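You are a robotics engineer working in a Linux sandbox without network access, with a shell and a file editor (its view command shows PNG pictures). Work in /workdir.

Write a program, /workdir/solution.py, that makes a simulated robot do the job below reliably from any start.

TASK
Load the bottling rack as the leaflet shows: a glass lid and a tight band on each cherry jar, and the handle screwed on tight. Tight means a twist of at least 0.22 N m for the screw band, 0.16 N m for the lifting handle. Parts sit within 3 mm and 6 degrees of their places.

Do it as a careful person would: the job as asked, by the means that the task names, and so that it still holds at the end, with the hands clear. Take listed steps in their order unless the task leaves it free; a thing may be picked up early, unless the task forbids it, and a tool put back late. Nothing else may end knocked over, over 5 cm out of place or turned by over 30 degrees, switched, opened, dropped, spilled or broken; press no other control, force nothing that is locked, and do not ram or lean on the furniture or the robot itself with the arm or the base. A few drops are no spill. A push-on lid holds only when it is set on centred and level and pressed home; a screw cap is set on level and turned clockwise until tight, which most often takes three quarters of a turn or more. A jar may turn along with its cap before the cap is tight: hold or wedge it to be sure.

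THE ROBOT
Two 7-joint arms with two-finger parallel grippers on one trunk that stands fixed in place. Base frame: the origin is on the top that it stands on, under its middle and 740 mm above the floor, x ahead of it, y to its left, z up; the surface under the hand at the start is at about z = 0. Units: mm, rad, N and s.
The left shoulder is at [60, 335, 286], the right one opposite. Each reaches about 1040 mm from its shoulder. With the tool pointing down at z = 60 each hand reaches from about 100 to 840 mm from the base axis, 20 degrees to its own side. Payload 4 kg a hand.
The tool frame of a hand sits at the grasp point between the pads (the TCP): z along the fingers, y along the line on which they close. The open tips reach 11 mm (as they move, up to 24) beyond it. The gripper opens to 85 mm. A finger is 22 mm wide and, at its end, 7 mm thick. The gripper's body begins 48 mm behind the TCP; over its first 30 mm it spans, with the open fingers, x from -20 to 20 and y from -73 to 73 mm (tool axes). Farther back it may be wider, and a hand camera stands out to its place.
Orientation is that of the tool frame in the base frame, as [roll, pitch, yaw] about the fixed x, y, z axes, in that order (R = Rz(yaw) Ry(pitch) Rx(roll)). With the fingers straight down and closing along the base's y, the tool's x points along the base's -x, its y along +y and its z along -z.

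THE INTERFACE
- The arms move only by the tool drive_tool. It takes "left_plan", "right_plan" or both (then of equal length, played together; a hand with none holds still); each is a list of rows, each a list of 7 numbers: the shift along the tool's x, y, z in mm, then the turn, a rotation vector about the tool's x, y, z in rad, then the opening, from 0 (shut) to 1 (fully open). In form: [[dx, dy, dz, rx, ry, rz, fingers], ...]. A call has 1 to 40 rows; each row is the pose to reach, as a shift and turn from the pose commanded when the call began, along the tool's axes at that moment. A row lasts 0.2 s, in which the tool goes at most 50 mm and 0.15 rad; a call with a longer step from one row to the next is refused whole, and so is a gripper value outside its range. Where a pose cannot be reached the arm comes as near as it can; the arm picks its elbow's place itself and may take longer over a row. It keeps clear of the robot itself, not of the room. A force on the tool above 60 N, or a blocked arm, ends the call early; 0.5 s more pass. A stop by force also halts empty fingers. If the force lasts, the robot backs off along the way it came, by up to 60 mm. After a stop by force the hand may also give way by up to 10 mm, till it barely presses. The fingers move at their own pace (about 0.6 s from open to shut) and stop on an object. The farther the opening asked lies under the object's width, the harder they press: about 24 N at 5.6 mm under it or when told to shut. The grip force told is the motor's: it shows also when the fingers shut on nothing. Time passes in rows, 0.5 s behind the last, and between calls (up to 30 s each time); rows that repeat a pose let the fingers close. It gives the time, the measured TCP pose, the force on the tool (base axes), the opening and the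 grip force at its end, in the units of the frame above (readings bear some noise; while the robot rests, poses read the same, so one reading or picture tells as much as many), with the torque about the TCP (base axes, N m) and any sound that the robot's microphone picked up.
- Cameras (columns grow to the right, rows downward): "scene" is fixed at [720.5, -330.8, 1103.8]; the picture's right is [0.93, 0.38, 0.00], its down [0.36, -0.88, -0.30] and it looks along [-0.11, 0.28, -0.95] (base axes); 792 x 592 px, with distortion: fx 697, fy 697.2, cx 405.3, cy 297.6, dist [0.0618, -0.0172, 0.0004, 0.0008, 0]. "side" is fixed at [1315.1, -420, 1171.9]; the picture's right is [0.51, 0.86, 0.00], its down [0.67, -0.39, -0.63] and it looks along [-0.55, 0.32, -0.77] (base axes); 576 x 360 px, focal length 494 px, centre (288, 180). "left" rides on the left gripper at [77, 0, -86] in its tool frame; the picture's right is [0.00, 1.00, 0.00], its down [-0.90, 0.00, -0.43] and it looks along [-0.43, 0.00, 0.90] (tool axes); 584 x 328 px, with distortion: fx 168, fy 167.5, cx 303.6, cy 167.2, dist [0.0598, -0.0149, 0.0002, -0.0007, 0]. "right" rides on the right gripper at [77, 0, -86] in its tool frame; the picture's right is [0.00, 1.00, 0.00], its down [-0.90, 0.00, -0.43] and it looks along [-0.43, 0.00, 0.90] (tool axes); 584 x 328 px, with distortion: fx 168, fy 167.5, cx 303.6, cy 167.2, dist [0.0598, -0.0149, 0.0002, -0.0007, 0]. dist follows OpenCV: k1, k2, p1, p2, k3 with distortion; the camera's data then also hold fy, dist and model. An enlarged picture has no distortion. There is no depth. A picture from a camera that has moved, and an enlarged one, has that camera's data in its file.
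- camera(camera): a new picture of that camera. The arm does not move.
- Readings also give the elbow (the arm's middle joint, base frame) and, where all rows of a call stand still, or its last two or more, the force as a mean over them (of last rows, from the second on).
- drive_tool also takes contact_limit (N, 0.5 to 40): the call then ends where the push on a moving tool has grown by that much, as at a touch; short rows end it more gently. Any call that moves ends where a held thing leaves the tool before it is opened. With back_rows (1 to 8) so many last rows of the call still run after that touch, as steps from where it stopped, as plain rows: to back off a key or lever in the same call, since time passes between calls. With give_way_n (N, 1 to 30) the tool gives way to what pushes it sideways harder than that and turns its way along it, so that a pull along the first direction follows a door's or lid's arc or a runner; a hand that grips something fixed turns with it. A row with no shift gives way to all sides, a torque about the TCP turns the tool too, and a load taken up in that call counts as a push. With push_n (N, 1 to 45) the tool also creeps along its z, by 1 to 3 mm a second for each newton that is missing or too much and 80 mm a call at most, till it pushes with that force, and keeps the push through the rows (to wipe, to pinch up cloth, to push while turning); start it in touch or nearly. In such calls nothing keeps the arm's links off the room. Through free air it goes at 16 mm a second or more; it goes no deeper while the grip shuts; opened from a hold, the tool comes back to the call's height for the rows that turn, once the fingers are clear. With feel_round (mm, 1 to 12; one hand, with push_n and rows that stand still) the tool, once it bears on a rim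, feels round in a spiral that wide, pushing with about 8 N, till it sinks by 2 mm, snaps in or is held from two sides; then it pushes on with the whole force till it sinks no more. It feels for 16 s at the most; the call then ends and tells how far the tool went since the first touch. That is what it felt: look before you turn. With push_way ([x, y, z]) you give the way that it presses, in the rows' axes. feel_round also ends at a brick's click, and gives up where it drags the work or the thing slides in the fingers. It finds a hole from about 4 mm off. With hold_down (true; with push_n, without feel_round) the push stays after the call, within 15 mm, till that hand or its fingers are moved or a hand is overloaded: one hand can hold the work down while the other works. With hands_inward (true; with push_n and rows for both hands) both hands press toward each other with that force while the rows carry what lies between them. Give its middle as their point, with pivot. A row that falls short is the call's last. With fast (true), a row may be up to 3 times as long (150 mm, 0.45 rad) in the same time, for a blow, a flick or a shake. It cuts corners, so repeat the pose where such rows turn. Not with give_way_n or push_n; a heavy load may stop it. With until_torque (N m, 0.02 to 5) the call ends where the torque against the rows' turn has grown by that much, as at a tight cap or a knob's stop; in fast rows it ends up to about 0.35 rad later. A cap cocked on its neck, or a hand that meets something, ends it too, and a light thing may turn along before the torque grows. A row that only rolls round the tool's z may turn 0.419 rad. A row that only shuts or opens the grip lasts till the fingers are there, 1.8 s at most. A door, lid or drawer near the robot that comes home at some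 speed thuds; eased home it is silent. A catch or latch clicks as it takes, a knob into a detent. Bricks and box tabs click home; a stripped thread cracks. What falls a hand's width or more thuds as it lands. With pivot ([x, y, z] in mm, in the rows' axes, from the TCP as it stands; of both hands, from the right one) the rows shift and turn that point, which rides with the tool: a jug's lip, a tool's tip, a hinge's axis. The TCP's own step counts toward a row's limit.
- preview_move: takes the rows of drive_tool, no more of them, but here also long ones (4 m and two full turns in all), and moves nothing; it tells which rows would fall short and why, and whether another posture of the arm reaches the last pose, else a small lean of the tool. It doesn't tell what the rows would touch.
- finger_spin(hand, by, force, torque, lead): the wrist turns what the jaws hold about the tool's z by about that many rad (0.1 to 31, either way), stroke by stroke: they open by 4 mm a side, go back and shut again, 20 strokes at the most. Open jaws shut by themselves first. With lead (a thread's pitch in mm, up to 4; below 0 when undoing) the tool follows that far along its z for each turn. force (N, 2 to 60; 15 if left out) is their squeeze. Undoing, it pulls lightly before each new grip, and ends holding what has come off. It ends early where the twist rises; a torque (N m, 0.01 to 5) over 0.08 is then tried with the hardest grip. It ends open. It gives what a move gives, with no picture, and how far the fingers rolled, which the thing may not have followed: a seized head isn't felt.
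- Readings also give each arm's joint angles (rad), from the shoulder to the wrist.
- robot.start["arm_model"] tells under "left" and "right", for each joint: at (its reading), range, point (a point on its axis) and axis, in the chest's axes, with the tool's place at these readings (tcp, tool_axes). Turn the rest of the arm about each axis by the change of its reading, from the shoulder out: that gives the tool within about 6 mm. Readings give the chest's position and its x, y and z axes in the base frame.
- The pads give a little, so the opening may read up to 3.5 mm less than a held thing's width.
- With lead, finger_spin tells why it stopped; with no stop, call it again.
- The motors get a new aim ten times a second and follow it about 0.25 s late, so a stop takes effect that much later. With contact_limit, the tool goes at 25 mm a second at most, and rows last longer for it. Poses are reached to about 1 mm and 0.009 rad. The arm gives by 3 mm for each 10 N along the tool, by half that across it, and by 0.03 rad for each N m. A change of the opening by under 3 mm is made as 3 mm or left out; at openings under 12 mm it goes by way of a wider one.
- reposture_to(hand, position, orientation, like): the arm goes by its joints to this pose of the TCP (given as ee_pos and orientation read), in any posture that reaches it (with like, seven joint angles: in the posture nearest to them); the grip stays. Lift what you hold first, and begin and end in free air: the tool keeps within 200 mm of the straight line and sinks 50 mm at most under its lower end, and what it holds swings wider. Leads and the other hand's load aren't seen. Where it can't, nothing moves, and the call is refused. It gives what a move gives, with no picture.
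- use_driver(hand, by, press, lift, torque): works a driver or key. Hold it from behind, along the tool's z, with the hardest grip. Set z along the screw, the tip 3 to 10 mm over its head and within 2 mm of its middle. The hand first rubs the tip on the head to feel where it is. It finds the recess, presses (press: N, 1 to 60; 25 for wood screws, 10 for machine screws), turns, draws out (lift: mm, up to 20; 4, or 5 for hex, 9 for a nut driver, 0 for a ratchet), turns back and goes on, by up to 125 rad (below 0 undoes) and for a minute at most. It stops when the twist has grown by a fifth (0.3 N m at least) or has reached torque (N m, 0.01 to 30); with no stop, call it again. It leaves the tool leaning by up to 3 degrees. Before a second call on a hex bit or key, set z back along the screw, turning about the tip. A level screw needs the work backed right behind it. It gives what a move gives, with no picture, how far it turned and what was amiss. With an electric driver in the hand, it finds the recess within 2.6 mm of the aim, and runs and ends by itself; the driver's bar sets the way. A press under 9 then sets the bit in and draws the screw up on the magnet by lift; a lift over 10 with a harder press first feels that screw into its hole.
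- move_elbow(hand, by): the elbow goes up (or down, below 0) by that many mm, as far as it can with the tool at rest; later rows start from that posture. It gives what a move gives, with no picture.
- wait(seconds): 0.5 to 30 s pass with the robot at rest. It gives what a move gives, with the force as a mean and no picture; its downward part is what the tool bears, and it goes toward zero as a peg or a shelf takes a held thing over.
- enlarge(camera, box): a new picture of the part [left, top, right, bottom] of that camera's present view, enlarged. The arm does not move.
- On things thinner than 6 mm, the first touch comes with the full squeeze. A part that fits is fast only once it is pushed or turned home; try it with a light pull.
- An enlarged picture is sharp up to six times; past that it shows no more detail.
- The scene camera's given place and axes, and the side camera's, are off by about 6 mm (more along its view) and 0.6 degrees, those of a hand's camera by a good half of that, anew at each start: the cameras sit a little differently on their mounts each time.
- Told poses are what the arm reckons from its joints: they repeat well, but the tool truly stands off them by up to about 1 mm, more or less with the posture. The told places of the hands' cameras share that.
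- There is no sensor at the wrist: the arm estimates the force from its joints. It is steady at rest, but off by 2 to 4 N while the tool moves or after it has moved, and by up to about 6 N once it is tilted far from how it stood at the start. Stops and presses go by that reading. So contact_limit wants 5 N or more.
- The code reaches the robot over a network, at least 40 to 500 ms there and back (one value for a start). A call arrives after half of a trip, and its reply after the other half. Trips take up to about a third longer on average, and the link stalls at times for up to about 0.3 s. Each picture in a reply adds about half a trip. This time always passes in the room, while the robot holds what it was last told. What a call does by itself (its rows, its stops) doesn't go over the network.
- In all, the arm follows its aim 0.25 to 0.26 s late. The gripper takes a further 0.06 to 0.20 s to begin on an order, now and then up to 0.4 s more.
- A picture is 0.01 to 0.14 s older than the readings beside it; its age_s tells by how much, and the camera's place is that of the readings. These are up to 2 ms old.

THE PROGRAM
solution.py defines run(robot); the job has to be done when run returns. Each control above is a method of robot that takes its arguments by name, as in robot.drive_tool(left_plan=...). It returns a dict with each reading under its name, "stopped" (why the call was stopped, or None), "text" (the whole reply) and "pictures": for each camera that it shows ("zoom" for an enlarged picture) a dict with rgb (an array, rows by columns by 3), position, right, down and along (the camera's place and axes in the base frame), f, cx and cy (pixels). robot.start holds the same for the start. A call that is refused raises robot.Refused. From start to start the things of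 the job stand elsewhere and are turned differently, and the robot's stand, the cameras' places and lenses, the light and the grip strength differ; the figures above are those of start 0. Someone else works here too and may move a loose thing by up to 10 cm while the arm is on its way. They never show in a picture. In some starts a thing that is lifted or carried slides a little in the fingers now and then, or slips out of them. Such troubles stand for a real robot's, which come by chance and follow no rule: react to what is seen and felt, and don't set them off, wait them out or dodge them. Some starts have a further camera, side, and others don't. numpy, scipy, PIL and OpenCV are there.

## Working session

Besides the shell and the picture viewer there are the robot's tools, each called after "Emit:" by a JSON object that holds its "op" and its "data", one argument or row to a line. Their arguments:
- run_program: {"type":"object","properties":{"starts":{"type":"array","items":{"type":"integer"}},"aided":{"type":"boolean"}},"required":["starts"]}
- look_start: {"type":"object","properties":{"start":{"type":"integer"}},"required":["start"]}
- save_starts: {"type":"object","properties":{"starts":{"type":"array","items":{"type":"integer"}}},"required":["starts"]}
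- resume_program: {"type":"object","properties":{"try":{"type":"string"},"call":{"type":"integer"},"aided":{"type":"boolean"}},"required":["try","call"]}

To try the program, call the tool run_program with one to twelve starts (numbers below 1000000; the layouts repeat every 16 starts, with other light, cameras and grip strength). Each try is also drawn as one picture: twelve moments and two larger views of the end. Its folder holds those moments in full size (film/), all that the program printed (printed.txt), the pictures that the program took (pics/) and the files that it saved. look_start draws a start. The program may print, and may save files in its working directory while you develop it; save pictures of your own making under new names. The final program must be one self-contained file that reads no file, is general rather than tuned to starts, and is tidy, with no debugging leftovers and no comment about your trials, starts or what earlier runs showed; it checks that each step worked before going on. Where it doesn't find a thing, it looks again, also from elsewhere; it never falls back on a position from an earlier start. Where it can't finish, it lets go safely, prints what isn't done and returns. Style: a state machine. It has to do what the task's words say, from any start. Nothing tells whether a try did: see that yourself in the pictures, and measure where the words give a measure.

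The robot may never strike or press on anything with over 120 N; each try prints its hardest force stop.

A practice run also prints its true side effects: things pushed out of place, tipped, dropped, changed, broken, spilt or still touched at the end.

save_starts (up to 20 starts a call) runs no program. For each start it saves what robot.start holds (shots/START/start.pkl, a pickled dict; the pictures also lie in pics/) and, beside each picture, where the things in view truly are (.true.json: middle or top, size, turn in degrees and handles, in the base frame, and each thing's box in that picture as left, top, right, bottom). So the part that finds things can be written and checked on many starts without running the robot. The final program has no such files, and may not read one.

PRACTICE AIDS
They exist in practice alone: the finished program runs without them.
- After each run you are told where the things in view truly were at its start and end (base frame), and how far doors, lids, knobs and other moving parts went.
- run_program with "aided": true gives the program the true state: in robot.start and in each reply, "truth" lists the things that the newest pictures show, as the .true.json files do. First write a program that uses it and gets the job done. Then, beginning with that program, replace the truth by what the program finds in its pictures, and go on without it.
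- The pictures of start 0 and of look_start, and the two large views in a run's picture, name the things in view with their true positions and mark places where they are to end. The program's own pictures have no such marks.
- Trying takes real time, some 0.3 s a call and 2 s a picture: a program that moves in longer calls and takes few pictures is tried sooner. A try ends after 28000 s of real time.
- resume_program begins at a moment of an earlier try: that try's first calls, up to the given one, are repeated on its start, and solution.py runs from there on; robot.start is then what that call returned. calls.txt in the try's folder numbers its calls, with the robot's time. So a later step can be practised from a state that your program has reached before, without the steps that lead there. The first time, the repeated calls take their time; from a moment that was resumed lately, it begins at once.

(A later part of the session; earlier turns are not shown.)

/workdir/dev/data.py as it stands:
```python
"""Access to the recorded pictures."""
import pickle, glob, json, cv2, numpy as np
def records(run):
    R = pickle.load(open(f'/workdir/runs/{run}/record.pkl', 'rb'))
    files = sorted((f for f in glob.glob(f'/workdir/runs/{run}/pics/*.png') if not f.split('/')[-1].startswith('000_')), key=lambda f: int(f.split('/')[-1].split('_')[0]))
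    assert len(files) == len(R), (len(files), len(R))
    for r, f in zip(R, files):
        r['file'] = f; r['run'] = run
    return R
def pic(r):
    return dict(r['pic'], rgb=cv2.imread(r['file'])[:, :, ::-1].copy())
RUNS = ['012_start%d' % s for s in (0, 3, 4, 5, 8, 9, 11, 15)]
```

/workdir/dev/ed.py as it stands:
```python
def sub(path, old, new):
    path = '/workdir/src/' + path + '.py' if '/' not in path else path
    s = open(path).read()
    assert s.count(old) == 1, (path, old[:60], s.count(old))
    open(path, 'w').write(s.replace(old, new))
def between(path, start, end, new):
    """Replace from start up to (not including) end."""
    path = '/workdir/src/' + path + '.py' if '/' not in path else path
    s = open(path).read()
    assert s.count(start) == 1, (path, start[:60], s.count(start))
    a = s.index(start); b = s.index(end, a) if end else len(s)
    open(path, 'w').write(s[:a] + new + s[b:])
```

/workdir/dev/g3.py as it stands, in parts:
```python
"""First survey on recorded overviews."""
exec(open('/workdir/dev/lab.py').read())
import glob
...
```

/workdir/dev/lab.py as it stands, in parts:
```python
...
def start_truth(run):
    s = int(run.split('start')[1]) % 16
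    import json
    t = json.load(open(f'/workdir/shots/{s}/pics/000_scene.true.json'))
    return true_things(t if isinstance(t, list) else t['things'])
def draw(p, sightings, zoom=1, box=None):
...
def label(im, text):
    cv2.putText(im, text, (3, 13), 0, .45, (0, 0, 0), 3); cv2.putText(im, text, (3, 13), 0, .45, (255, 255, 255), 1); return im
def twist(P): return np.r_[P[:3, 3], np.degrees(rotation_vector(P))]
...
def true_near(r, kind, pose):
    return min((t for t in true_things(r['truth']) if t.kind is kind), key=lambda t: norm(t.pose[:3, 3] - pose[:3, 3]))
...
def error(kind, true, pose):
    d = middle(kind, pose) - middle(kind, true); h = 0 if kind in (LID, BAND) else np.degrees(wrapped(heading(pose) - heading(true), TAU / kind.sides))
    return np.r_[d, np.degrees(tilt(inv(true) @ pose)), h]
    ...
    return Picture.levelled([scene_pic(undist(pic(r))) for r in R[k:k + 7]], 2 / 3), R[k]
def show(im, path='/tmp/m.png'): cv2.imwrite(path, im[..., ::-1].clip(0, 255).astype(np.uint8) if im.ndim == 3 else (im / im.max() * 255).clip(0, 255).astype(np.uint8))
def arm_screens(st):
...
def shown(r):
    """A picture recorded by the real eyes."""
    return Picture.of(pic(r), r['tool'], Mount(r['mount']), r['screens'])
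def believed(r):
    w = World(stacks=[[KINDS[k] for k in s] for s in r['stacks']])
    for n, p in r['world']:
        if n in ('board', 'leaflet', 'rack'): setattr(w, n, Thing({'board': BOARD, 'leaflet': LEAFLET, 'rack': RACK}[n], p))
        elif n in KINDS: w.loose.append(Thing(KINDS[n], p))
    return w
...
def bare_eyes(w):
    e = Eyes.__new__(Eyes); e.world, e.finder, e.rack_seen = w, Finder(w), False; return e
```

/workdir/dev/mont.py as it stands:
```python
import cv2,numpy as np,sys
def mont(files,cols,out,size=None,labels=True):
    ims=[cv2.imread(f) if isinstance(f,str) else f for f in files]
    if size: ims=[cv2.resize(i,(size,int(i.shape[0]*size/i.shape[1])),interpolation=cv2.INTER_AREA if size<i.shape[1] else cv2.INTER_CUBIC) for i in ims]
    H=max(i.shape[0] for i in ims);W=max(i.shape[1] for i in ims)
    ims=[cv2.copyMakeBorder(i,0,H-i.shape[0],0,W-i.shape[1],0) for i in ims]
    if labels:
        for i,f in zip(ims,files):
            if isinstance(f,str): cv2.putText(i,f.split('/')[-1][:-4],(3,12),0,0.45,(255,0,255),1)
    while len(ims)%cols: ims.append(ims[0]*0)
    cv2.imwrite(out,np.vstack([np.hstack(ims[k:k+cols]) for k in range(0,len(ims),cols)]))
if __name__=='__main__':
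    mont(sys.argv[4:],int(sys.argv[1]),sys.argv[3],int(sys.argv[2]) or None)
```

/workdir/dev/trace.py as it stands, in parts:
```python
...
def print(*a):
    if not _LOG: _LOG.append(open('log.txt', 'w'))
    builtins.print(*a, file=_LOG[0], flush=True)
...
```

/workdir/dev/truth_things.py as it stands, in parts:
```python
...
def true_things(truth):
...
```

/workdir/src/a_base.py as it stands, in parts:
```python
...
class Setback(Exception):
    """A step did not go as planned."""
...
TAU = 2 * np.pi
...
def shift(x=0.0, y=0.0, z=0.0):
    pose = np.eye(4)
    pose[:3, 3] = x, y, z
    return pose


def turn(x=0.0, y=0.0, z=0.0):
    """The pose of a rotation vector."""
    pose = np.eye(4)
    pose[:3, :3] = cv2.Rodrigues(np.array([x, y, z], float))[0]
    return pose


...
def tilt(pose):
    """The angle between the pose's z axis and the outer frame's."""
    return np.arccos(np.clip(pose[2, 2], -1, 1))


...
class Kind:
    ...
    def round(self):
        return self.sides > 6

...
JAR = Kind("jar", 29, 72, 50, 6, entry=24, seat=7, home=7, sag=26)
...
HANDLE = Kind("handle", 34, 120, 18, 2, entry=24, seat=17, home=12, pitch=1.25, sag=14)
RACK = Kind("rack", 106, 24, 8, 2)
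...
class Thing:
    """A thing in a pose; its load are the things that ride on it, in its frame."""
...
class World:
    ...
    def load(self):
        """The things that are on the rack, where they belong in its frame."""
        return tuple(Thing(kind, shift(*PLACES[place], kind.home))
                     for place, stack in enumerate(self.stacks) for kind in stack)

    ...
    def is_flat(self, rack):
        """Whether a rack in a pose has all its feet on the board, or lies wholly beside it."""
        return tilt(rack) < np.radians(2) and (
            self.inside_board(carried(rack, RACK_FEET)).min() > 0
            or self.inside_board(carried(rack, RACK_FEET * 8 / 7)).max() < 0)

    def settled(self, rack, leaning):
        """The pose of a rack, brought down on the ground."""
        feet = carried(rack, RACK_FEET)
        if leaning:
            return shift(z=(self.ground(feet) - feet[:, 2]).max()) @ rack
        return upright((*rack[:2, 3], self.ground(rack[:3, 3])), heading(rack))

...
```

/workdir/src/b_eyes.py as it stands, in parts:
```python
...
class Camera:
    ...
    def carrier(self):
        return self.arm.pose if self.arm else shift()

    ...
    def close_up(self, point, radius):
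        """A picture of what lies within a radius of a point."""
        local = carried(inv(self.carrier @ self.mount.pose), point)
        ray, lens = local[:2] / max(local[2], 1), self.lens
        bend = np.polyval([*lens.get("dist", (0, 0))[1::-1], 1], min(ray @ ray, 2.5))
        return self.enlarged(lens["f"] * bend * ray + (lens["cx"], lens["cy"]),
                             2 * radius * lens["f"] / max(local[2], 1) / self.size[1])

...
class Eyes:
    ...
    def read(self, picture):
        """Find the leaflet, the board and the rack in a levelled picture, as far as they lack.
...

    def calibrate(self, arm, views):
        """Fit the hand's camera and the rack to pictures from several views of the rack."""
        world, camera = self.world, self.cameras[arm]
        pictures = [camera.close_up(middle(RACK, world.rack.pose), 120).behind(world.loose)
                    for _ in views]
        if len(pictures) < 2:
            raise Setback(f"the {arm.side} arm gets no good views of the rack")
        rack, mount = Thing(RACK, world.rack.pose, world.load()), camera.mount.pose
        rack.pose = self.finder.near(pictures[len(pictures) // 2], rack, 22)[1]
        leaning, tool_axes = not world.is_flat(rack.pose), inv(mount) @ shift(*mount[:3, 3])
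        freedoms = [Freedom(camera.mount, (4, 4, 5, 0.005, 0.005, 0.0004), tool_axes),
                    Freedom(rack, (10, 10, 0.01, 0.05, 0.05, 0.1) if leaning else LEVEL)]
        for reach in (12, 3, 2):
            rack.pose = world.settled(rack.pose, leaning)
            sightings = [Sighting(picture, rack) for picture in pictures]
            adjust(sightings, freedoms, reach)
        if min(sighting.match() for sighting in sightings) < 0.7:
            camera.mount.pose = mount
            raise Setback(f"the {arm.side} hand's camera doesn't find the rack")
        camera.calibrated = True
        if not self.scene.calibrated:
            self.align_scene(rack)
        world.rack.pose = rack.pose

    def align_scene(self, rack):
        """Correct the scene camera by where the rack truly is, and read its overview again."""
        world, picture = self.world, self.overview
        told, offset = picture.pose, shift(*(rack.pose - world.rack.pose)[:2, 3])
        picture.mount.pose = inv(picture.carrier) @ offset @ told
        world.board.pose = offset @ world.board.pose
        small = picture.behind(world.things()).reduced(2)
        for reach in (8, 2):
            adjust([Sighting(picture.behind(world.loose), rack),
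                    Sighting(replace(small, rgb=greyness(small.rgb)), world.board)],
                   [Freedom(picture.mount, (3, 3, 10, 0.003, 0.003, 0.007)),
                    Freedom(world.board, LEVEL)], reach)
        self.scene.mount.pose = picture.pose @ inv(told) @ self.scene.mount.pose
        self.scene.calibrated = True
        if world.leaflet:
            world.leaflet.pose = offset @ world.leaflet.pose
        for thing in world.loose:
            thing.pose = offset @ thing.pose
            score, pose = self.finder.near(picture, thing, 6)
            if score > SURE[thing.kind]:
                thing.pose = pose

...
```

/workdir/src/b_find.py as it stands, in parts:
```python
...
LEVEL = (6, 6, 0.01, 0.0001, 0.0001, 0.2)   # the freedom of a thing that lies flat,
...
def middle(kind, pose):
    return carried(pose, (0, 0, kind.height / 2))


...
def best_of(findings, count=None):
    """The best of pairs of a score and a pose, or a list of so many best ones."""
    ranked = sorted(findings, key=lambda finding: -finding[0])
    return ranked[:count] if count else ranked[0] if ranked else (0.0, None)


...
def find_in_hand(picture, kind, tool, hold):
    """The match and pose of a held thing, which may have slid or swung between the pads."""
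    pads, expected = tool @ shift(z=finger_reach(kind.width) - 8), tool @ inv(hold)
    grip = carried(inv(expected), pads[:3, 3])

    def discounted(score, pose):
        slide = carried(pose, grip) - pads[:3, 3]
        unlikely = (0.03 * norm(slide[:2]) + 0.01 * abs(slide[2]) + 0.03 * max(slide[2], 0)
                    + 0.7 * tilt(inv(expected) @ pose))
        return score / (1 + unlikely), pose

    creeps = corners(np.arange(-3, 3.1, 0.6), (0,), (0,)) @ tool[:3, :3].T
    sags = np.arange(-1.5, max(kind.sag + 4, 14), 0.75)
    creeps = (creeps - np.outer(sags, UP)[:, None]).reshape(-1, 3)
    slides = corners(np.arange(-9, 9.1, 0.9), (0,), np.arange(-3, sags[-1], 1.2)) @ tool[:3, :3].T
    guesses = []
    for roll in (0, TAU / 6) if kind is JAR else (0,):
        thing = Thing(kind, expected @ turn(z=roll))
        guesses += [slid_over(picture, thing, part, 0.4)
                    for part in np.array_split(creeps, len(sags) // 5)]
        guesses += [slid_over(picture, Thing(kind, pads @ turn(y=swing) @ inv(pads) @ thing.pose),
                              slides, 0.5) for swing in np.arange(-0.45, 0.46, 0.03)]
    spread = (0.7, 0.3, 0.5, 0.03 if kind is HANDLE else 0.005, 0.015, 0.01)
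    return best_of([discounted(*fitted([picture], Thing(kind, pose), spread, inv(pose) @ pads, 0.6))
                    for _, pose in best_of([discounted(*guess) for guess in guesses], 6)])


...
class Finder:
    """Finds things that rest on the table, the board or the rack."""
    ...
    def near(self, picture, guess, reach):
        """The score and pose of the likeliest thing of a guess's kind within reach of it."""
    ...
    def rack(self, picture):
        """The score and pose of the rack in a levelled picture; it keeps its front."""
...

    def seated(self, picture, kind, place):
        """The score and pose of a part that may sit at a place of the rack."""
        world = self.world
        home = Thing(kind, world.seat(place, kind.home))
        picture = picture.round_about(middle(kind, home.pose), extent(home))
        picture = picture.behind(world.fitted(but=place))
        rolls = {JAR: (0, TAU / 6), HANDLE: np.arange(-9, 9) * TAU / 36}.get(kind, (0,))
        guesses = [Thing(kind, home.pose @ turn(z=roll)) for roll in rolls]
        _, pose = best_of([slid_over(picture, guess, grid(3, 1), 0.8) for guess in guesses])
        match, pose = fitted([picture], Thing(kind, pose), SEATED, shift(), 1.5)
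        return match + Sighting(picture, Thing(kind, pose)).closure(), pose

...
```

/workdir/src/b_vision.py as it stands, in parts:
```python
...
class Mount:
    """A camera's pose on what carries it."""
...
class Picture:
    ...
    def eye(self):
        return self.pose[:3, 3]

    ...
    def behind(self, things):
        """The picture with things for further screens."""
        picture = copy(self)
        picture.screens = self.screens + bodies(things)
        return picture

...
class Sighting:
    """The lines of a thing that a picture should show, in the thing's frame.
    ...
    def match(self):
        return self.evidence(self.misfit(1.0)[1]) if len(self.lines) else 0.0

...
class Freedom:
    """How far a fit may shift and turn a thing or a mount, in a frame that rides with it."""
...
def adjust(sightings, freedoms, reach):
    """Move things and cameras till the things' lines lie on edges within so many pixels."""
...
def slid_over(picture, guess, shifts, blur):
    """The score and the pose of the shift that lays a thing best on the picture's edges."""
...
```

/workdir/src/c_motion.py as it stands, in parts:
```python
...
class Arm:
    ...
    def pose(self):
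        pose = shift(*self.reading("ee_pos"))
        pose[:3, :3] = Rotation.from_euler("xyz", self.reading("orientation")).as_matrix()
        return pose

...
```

```bash
cd /workdir; cat > dev/g4.py <<'E'
exec(open('/workdir/dev/lab.py').read())
run='023_start122'; R=records(run); k=34
w=believed(R[k]); T=start_truth(run); true=[t for t in T if t.kind is RACK][0]
mount=Mount(R[k]['mount']); P=[replace(shown(r),mount=mount).behind(w.loose) for r in R[k:k+4]]
e=bare_eyes(w); rack=Thing(RACK,w.rack.pose,w.load()); m0=mount.pose
s,rack.pose=e.finder.near(P[2],rack,22); print(s,error(RACK,true.pose,rack.pose), w.is_flat(rack.pose))
leaning=not w.is_flat(rack.pose)
fr=[Freedom(mount,(4,4,5,.005,.005,.0004),inv(m0)@shift(*m0[:3,3])),Freedom(rack,(10,10,.01,.05,.05,.1) if leaning else LEVEL)]
for reach in (12,3,2):
    rack.pose=w.settled(rack.pose,leaning); S=[Sighting(p,rack) for p in P]; adjust(S,fr,reach)
    print([round(float(s.match()),2) for s in S],error(RACK,true.pose,rack.pose),twist(inv(m0)@mount.pose))
ims=[cv2.resize(draw(p,[s]),(584,328)) for p,s in zip(P,S)]
cv2.imwrite('/tmp/m.png',np.vstack([np.hstack(ims[:2]),np.hstack(ims[2:])]))
E
OMP_NUM_THREADS=1 python3 dev/g4.py
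```

```text
1.3763495209277055 [ 2.21  8.93  8.19  0.63 -0.1 ] True
[0.45, 1.15, 0.7, 0.42] [ 1.17  6.04  0.    0.   -0.26] [1.4  0.89 5.64 0.26 0.22 0.1 ]
[0.5, 1.38, 1.14, 0.46] [ 0.67  5.    0.    0.   -0.08] [ 1.21 -0.7   8.51 -0.17  0.33  0.16]
[0.53, 1.37, 1.16, 0.47] [ 0.7   4.76  0.    0.   -0.1 ] [ 1.   -0.6   8.85 -0.15  0.4   0.19]
```

View /tmp/m.png

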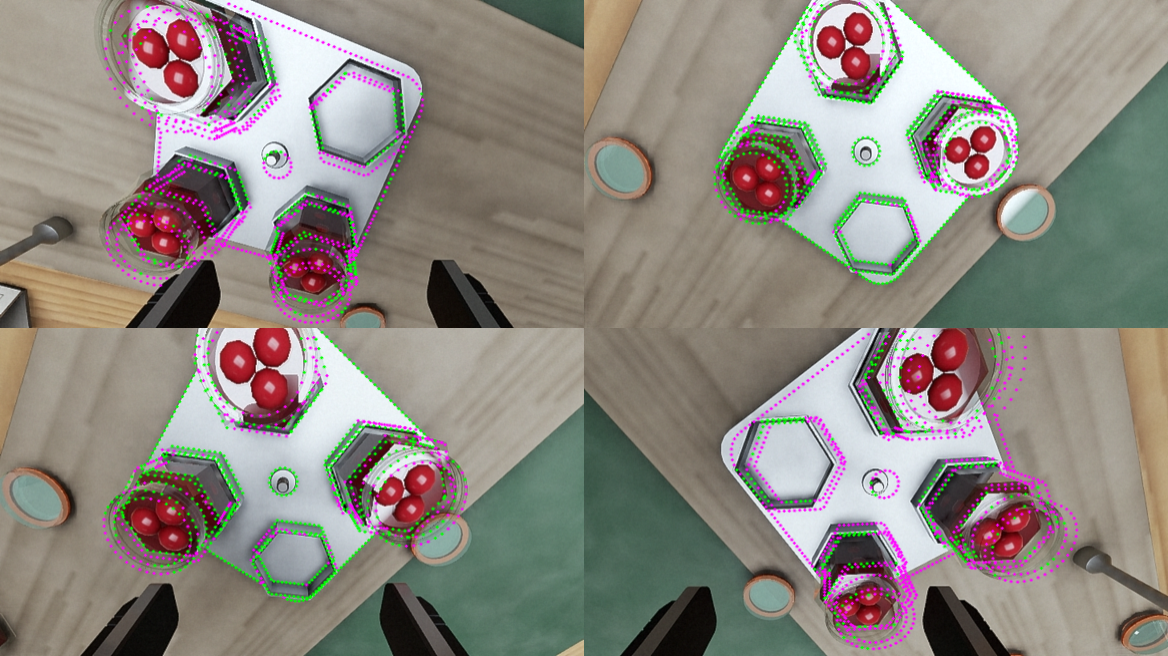

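```bash
cd /workdir; cp src/b_eyes.py /tmp/b_eyes_old.py; python3 - <<'E'
exec(open('dev/ed.py').read())
between('b_eyes', '''    def calibrate(self, arm, views):''', '''    def align_scene''', '''    def calibrate(self, arm, views):
        """Fit the hand's camera and the rack to pictures from several views of the rack."""
        world, camera = self.world, self.cameras[arm]
        pictures = [camera.close_up(middle(RACK, world.rack.pose), 120).behind(world.loose)
                    for _ in views]
        if len(pictures) < 2:
            raise Setback(f"the {arm.side} arm gets no good views of the rack")
        rack, mount = Thing(RACK, world.rack.pose, world.load()), camera.mount.pose
        if self.finder.rack_and_mount(pictures, rack) < 0.7:
            camera.mount.pose = mount
            raise Setback(f"the {arm.side} hand's camera doesn't find the rack")
        camera.calibrated = True
        if not self.scene.calibrated:
            self.align_scene(rack)
        world.rack.pose = rack.pose

''')
sub('b_find', '''    def seated(self, picture, kind, place):''', '''    def rack_and_mount(self, pictures, rack):
        """Fit the rack and a hand camera's mount to several pictures; gives the worst match.

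        The fit starts from the shifts of both that best explain where each picture shows it."""
        world, mount = self.world, pictures[0].mount
        findings = [self.near(picture, rack, 22) for picture in pictures]
        leaning = not world.is_flat(best_of(findings)[1])
        rack.pose = world.settled(best_of(findings)[1], leaning)
        slopes = [np.c_[np.eye(3, 2), -picture.carrier[:3, :3]] for picture in pictures]
        offsets = [(pose - rack.pose)[:3, 3] for _, pose in findings]
        shifts = np.linalg.lstsq(np.vstack([*slopes, 0.2 * np.eye(5)[2:]]),
                                 np.r_[np.ravel(offsets), 0, 0, 0], rcond=None)[0]
        rack.pose, mount.pose = shift(*shifts[:2]) @ rack.pose, shift(*shifts[2:]) @ mount.pose
        tool_axes = inv(mount.pose) @ shift(*mount.pose[:3, 3])
        freedoms = [Freedom(mount, (4, 4, 5, 0.005, 0.005, 0.0004), tool_axes),
                    Freedom(rack, (10, 10, 0.01, 0.05, 0.05, 0.1) if leaning else LEVEL)]
        for reach in (12, 3, 2):
            rack.pose = world.settled(rack.pose, leaning)
            sightings = [Sighting(picture, rack) for picture in pictures]
            adjust(sightings, freedoms, reach)
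        return min(sighting.match() for sighting in sightings)

    def seated(self, picture, kind, place):''')
E
cat > dev/g4.py <<'E'
"""Calibration on recorded views, with the mount set off at random."""
exec(open('/workdir/dev/lab.py').read())
import glob
def old(F,P,rack):
    w=F.world; mount=P[0].mount; m0=mount.pose
    rack.pose=F.near(P[len(P)//2],rack,22)[1]; leaning=not w.is_flat(rack.pose)
    fr=[Freedom(mount,(4,4,5,.005,.005,.0004),inv(m0)@shift(*m0[:3,3])),Freedom(rack,(10,10,.01,.05,.05,.1) if leaning else LEVEL)]
    for reach in (12,3,2):
        rack.pose=w.settled(rack.pose,leaning); S=[Sighting(p,rack) for p in P]; adjust(S,fr,reach)
    return min(s.match() for s in S)
runs=sorted(d.split('/')[-1] for d in glob.glob('/workdir/runs/02[23]*'))[int(sys.argv[1])::2]
rng=np.random.default_rng(int(sys.argv[1]))
for run in runs:
    R=records(run); groups=[list(g) for k,g in itertools.groupby(range(len(R)),lambda i:(R[i]['tag'],R[i]['cam'])) if k[0]=='calib'][:3]
    for g in groups:
        g=g[:4]; w=believed(R[g[0]]); F=Finder(w); true=[t for t in true_things(R[g[-1]]['truth']) if t.kind is RACK][0]; out=''
        mount=Mount(); P=[replace(shown(R[i]),mount=mount).behind(w.loose) for i in g]
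        for off in (np.zeros(3),rng.normal(size=3)*(4,4,7)):
            for f in (old,Finder.rack_and_mount)[int(sys.argv[2]):]:
                mount.pose=R[g[0]]['mount']@shift(*off); rack=Thing(RACK,w.rack.pose,w.load()); m=f(F,P,rack); e=error(RACK,true.pose,rack.pose)
                out+=' %.2f/%.1f%s'%(m,norm(e[:3]),'!' if m<.7 or norm(e[:3])>2.5 else ' ')
            out+=' |'
        print(run[9:].ljust(3),R[g[0]]['cam'][0],len(g),len(w.load()),out,off.round(),flush=True)
E
(OMP_NUM_THREADS=1 timeout 570 python3 dev/g4.py 0 0 > /tmp/a.txt 2>&1 &  OMP_NUM_THREADS=1 timeout 570 python3 dev/g4.py 1 0 > /tmp/b.txt 2>&1; wait); sort -n /tmp/a.txt /tmp/b.txt
```

```text
51  l 4 0  1.34/0.1  1.34/0.1  | 1.34/0.1  1.34/0.1  | [ 1. -1.  4.]
51  r 4 3  1.14/0.3  1.14/0.3  | 1.14/0.3  1.14/0.3  | [ 0. -2.  3.]
53  l 4 0  1.23/1.3  1.23/1.3  | 1.23/1.3  1.23/1.3  | [1. 3. 2.]
53  r 4 2  1.13/0.9  1.13/0.9  | 1.13/0.9  1.13/0.9  | [-5.  4.  3.]
54  l 4 0  1.34/0.4  1.34/0.4  | 1.34/0.4  1.34/0.4  | [ 5.  4. -5.]
54  r 4 3  1.21/1.1  1.21/1.1  | 0.66/2.4! 1.21/1.1  | [-5. -2.  0.]
55  l 4 2  1.17/0.6  1.16/0.4  | 1.16/0.4  1.16/0.4  | [1. 0. 4.]
55  r 4 0  1.29/0.6  1.29/0.6  | 1.29/0.6  1.29/0.6  | [-2.  2.  3.]
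57  l 4 0  1.38/1.4  1.38/1.4  | 0.23/8.7! 1.38/1.4  | [-9. -1. -9.]
57  r 4 2  1.10/0.5  1.10/0.5  | 0.40/4.8! 1.10/0.5  | [-3. -2. -2.]
63  l 4 3  1.04/0.2  1.04/0.2  | 1.04/0.2  1.04/0.2  | [-3. -1.  0.]
63  r 4 0  1.19/0.5  1.19/0.5  | 1.19/0.5  1.19/0.5  | [ 2.  0. -2.]
63  r 4 0  1.21/0.6  1.21/0.6  | 1.21/0.6  1.21/0.6  | [-3. -1. -3.]
64  l 4 2  1.16/0.7  1.16/0.7  | 0.15/11.7! 1.16/0.7  | [-11.  -8.  -1.]
64  r 4 0  1.36/0.9  1.36/0.9  | 1.36/0.9  1.36/0.9  | [-1.  5.  7.]
65  l 4 0  1.38/0.8  1.38/0.8  | 1.38/0.8  1.38/0.8  | [-4. -2.  2.]
65  r 4 3  1.11/0.5  1.11/0.5  | 0.46/4.5! 1.11/0.5  | [-4. -1. -1.]
66  l 4 2  1.13/0.6  1.13/0.6  | 0.20/6.6! 1.13/0.6  | [ 8. -4. -3.]
66  r 4 0  1.39/0.5  1.39/0.5  | 1.39/0.5  1.39/0.5  | [-2.  1.  2.]
67  l 4 0  1.36/0.7  1.36/0.7  | 1.36/0.7  1.36/0.7  | [2. 1. 2.]
67  r 4 3  1.22/0.6  1.22/0.6  | 1.19/0.6  1.22/0.6  | [-3. -1.  5.]
69  l 4 0  1.32/1.0  1.32/1.0  | 0.62/1.6! 1.32/1.0  | [8. 3. 5.]
69  r 4 2  1.20/0.5  1.20/0.5  | 0.52/3.3! 1.20/0.5  | [-2. -7.  1.]
71  l 4 2  1.19/0.4  1.19/0.4  | 0.28/6.5! 1.19/0.4  | [5. 3. 2.]
71  r 4 0  1.36/0.2  1.36/0.2  | 1.36/0.2  1.36/0.2  | [ 6. -5. 11.]
72  l 4 0  1.33/0.3  1.33/0.3  | 1.33/0.3  1.33/0.3  | [ 0. -5. -5.]
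72  r 4 0  1.35/0.6  1.35/0.6  | 1.35/0.6  1.35/0.6  | [-0. -4. -1.]
75  l 4 0  1.37/0.6  1.37/0.6  | 1.37/0.6  1.37/0.6  | [-1.  6. 14.]
75  r 4 3  1.16/0.3  1.16/0.3  | 0.63/2.5! 1.16/0.3  | [7. 5. 3.]
76  l 4 0  1.32/0.4  1.32/0.4  | 1.32/0.4  1.32/0.4  | [ 0.  0. -4.]
76  r 4 3  1.17/0.5  1.17/0.5  | 1.17/0.5  1.17/0.5  | [2. 4. 2.]
77  l 4 2  1.04/0.5  1.04/0.5  | 0.35/5.1! 1.04/0.5  | [-5.  2.  3.]
77  r 4 0  1.35/0.8  1.35/0.8  | 1.35/0.8  1.35/0.8  | [-5. -0.  5.]
78  l 4 0  1.39/0.2  1.39/0.2  | 1.39/0.2  1.39/0.2  | [-3.  3. -4.]
78  r 4 2  1.06/0.1  1.06/0.1  | 0.42/4.0! 1.06/0.1  | [ 4. -4.  6.]
122 l 4 0  1.35/0.1  1.35/0.1  | 1.35/0.1  1.35/0.1  | [ 2.  4. -1.]
122 r 4 3  0.46/4.9! 1.17/0.8  | 0.53/5.8! 1.19/0.9  | [ 4.  0. -5.]
122 r 4 3  0.47/4.8! 1.14/0.7  | 0.57/2.7! 1.14/0.7  | [ 5. -3.  2.]
```

```bash
cd /workdir; python3 - <<'E'
exec(open('dev/ed.py').read())
sub('b_find', '''    guesses = []
    for roll in (0, TAU / 6) if kind is JAR else (0,):
        thing = Thing(kind, expected @ turn(z=roll))
        guesses += [slid_over(picture, thing, part, 0.4)
                    for part in np.array_split(creeps, len(sags) // 5)]
        guesses += [slid_over(picture, Thing(kind, pads @ turn(y=swing) @ inv(pads) @ thing.pose),
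                              slides, 0.5) for swing in np.arange(-0.45, 0.46, 0.03)]
''', '''    starts = {JAR: [expected, expected @ turn(z=TAU / 6)],
              HANDLE: [pads @ turn(x=roll) @ inv(pads) @ expected
                       for roll in np.arange(-6, 7) * 0.035]}
    guesses = []
    for start in starts.get(kind, [expected]):
        guesses += [slid_over(picture, Thing(kind, start), part, 0.4)
                    for part in np.array_split(creeps, len(sags) // 5)]
        guesses += [slid_over(picture, Thing(kind, pads @ turn(y=swing) @ inv(pads) @ start),
                              slides, 0.5) for swing in np.arange(-0.45, 0.46, 0.03)]
''')
sub('b_find', '''"""The match and pose of a held thing, which may have slid or swung between the pads."""''', '''"""The match and pose of a held thing, which may have slid, swung or rolled between the pads."""''')
E
cat > dev/g5.py <<'E'
"""The handle in the hand, on recorded pictures."""
exec(open('/workdir/dev/lab.py').read())
import glob
ims=[]
for run in sorted(d.split('/')[-1] for d in glob.glob('/workdir/runs/0[12]*') if int(d.split('/')[-1][:3])>=18)[int(sys.argv[1])::2]:
    for i,r in [(i,r) for i,r in enumerate(records(run)) if r['tag']=='held' and r['kind']=='handle'][:2]:
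        p=shown(r); t=true_near(r,HANDLE,r['guess']); t0=time.time()
        s,q=find_in_hand(p,HANDLE,r['tool'],inv(r['guess'])@r['tool'])
        e=(q-t.pose)[:3,3]; 
        print(run[1:3],run[9:],i,'%.2f'%s,'foot',e.round(1),'tilt %.0f/%.0f'%(np.degrees(tilt(q)),np.degrees(tilt(t.pose))),'%.1fs'%(time.time()-t0),'!'*int(norm(e[:2])>2.5),flush=True)
        if norm(e[:2])>2.5 or tilt(t.pose)>.06: cv2.imwrite(f'/tmp/h_{run[9:]}_{i}.png',label(cv2.resize(draw(p,[Sighting(p,Thing(HANDLE,q))],1),(584,328)),f'{run} {i}'))
E
rm -f /tmp/h_*.png; (OMP_NUM_THREADS=1 timeout 570 python3 dev/g5.py 0 > /tmp/a.txt 2>&1 &  OMP_NUM_THREADS=1 timeout 570 python3 dev/g5.py 1 > /tmp/b.txt 2>&1; wait); sort -n /tmp/a.txt /tmp/b.txt; ls /tmp/h_*
```

```text
19 33 112 0.41 foot [1.5 0.  0.3] tilt 0/0 1.1s 
19 33 114 0.47 foot [1.9 0.6 0.7] tilt 0/0 1.1s 
19 44 126 0.44 foot [ 0.4 -0.3 -0.2] tilt 0/0 1.1s 
19 44 128 0.48 foot [ 0.   0.8 -0.2] tilt 0/0 1.1s 
20 35 218 0.46 foot [ 0.3  0.6 -0.2] tilt 0/0 1.1s 
20 35 220 0.47 foot [0.3 0.4 0.8] tilt 1/0 1.1s 
20 41 137 0.46 foot [0.9 1.1 0.5] tilt 1/0 1.0s 
20 41 139 0.43 foot [ 0.7  0.3 -0. ] tilt 0/0 1.0s 
20 43 141 0.48 foot [1.  0.5 0.2] tilt 0/0 1.1s 
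20 43 143 0.46 foot [ 0.5 -0.2  0.9] tilt 0/0 1.1s 
20 46 148 0.49 foot [0.3 0.2 0.7] tilt 0/0 1.0s 
20 46 150 0.49 foot [0.2 1.5 0.4] tilt 1/0 1.0s 
20 47 236 0.42 foot [ 1.3 -0.1  0.4] tilt 1/0 1.1s 
20 47 238 0.39 foot [ 0.9 -0.1  0.3] tilt 1/0 1.1s 
21 48 107 0.41 foot [-4.4 -7.  -1.3] tilt 4/4 1.0s !
21 48 109 0.45 foot [-0.6 -9.7  0.6] tilt 4/4 1.1s !
21 50 104 0.45 foot [-0.9  0.4 -0.2] tilt 1/0 1.1s 
21 50 106 0.46 foot [ 1.4 -0.4  0.9] tilt 0/0 1.1s 
21 52 135 0.44 foot [ 1.   1.  -0.4] tilt 0/0 1.1s 
21 52 137 0.47 foot [0.6 0.4 0.1] tilt 0/0 1.1s 
21 54 130 0.43 foot [0.1 1.3 0.1] tilt 1/0 1.1s 
21 54 132 0.47 foot [ 0.3  0.7 -0.1] tilt 0/0 1.1s 
21 56 133 0.44 foot [-0.2 -0.4 -0.4] tilt 0/0 1.1s 
21 56 135 0.49 foot [ 0.9 -0.6 -0.5] tilt 1/0 1.1s 
21 61 140 0.47 foot [ 1.7 -1.4  0. ] tilt 0/0 1.0s 
21 61 142 0.47 foot [ 1.1 -1.4  0.1] tilt 0/0 1.1s 
22 51 158 0.50 foot [-0.1  0.5  0.8] tilt 0/0 1.1s 
22 51 160 0.51 foot [ 0.2 -0.4  0.7] tilt 0/0 1.0s 
22 53 104 0.37 foot [-1.1  0.   0.4] tilt 1/0 1.2s 
22 53 106 0.41 foot [-0.3  0.9  0.1] tilt 0/0 1.1s 
22 54 103 0.45 foot [ 0.7  0.6 -0.5] tilt 1/0 1.0s 
22 54 105 0.45 foot [-0.1  1.5  0.4] tilt 0/0 1.0s 
22 55 126 0.47 foot [ 1.  -0.3  0.9] tilt 0/0 1.1s 
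22 55 128 0.43 foot [ 0.2 -0.4  0.4] tilt 0/0 1.3s 
22 57 114 0.47 foot [ 0.7  0.4 -0.5] tilt 1/0 1.0s 
22 57 116 0.46 foot [-0.1  0.7 -0.2] tilt 0/0 1.0s 
22 63 109 0.41 foot [0.6 1.1 0.6] tilt 0/0 1.2s 
22 63 111 0.42 foot [ 0.9  0.1 -0.1] tilt 0/0 1.1s 
23 64 106 0.48 foot [ 1.7 -0.7 -0.3] tilt 1/0 1.0s 
23 64 108 0.45 foot [ 0.6  0.1 -0.1] tilt 1/0 1.1s 
23 65 102 0.46 foot [-0.   0.8 -0.2] tilt 0/0 1.0s 
23 65 104 0.44 foot [ 0.7  1.1 -0.1] tilt 0/0 1.0s 
23 66 106 0.43 foot [ 0.2 -0.5  0.7] tilt 0/0 1.0s 
23 66 108 0.46 foot [0.2 0.5 0.1] tilt 0/0 1.0s 
23 67 133 0.36 foot [-1.6  2.5 -1.4] tilt 3/7 1.0s !
23 67 135 0.39 foot [ 8.1 -0.  -1.2] tilt 3/7 1.0s !
23 69 112 0.45 foot [-0.6  0.1 -0.1] tilt 1/0 1.0s 
23 69 114 0.46 foot [ 0.3 -0.5  0.3] tilt 0/0 1.1s 
23 71 135 0.42 foot [ 0.3 -2.  -0.4] tilt 1/0 1.1s 
23 71 137 0.45 foot [ 0.4 -1.2 -0.4] tilt 1/0 1.1s 
23 72 123 0.44 foot [-0.  -0.5  0.5] tilt 0/0 1.0s 
23 72 125 0.46 foot [ 0.6 -0.1  0.3] tilt 0/0 1.1s 
23 75 121 0.49 foot [0.2 0.5 0.6] tilt 0/0 1.1s 
23 75 123 0.49 foot [-1.1  1.  -0. ] tilt 1/0 1.1s 
23 76 99 0.44 foot [1.  0.2 0.6] tilt 2/2 1.1s 
23 77 116 0.48 foot [ 0.1 -1.2 -0. ] tilt 0/0 1.2s 
23 77 118 0.49 foot [-0.6 -0.1 -0.4] tilt 0/0 1.1s 
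23 78 169 0.45 foot [ 0.7 -0.8  0.9] tilt 0/0 1.1s 
23 78 171 0.45 foot [ 0.7 -0.3  0.7] tilt 0/0 1.1s 
/tmp/h_48_107.png
/tmp/h_48_109.png
/tmp/h_67_133.png
/tmp/h_67_135.png
```

```bash
cd /workdir; wc -l src/*.py; cat dev/build.sh; cat dev/g5.py
```

```text
   253 src/a_base.py
   253 src/b_eyes.py
   343 src/b_find.py
   514 src/b_vision.py
   338 src/c_motion.py
   334 src/d_plan.py
   461 src/e_job.py
  2496 total
#!/bin/bash
cd /workdir
P="src/a_base.py src/c_motion.py src/b_vision.py src/b_find.py src/b_eyes.py src/d_plan.py src/e_job.py"
case $1 in
 dev) cat $P dev/trace.py dev/truth_things.py dev/record.py > solution.py;;
 mess) cat $P dev/mess.py dev/trace.py dev/truth_things.py dev/record.py > solution.py;;
 final) cat $P > solution.py;;
esac
python3 -m py_compile solution.py && wc -l solution.py
"""The handle in the hand, on recorded pictures."""
exec(open('/workdir/dev/lab.py').read())
import glob
ims=[]
for run in sorted(d.split('/')[-1] for d in glob.glob('/workdir/runs/0[12]*') if int(d.split('/')[-1][:3])>=18)[int(sys.argv[1])::2]:
    for i,r in [(i,r) for i,r in enumerate(records(run)) if r['tag']=='held' and r['kind']=='handle'][:2]:
        p=shown(r); t=true_near(r,HANDLE,r['guess']); t0=time.time()
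        s,q=find_in_hand(p,HANDLE,r['tool'],inv(r['guess'])@r['tool'])
        e=(q-t.pose)[:3,3]; 
        print(run[1:3],run[9:],i,'%.2f'%s,'foot',e.round(1),'tilt %.0f/%.0f'%(np.degrees(tilt(q)),np.degrees(tilt(t.pose))),'%.1fs'%(time.time()-t0),'!'*int(norm(e[:2])>2.5),flush=True)
        if norm(e[:2])>2.5 or tilt(t.pose)>.06: cv2.imwrite(f'/tmp/h_{run[9:]}_{i}.png',label(cv2.resize(draw(p,[Sighting(p,Thing(HANDLE,q))],1),(584,328)),f'{run} {i}'))
```

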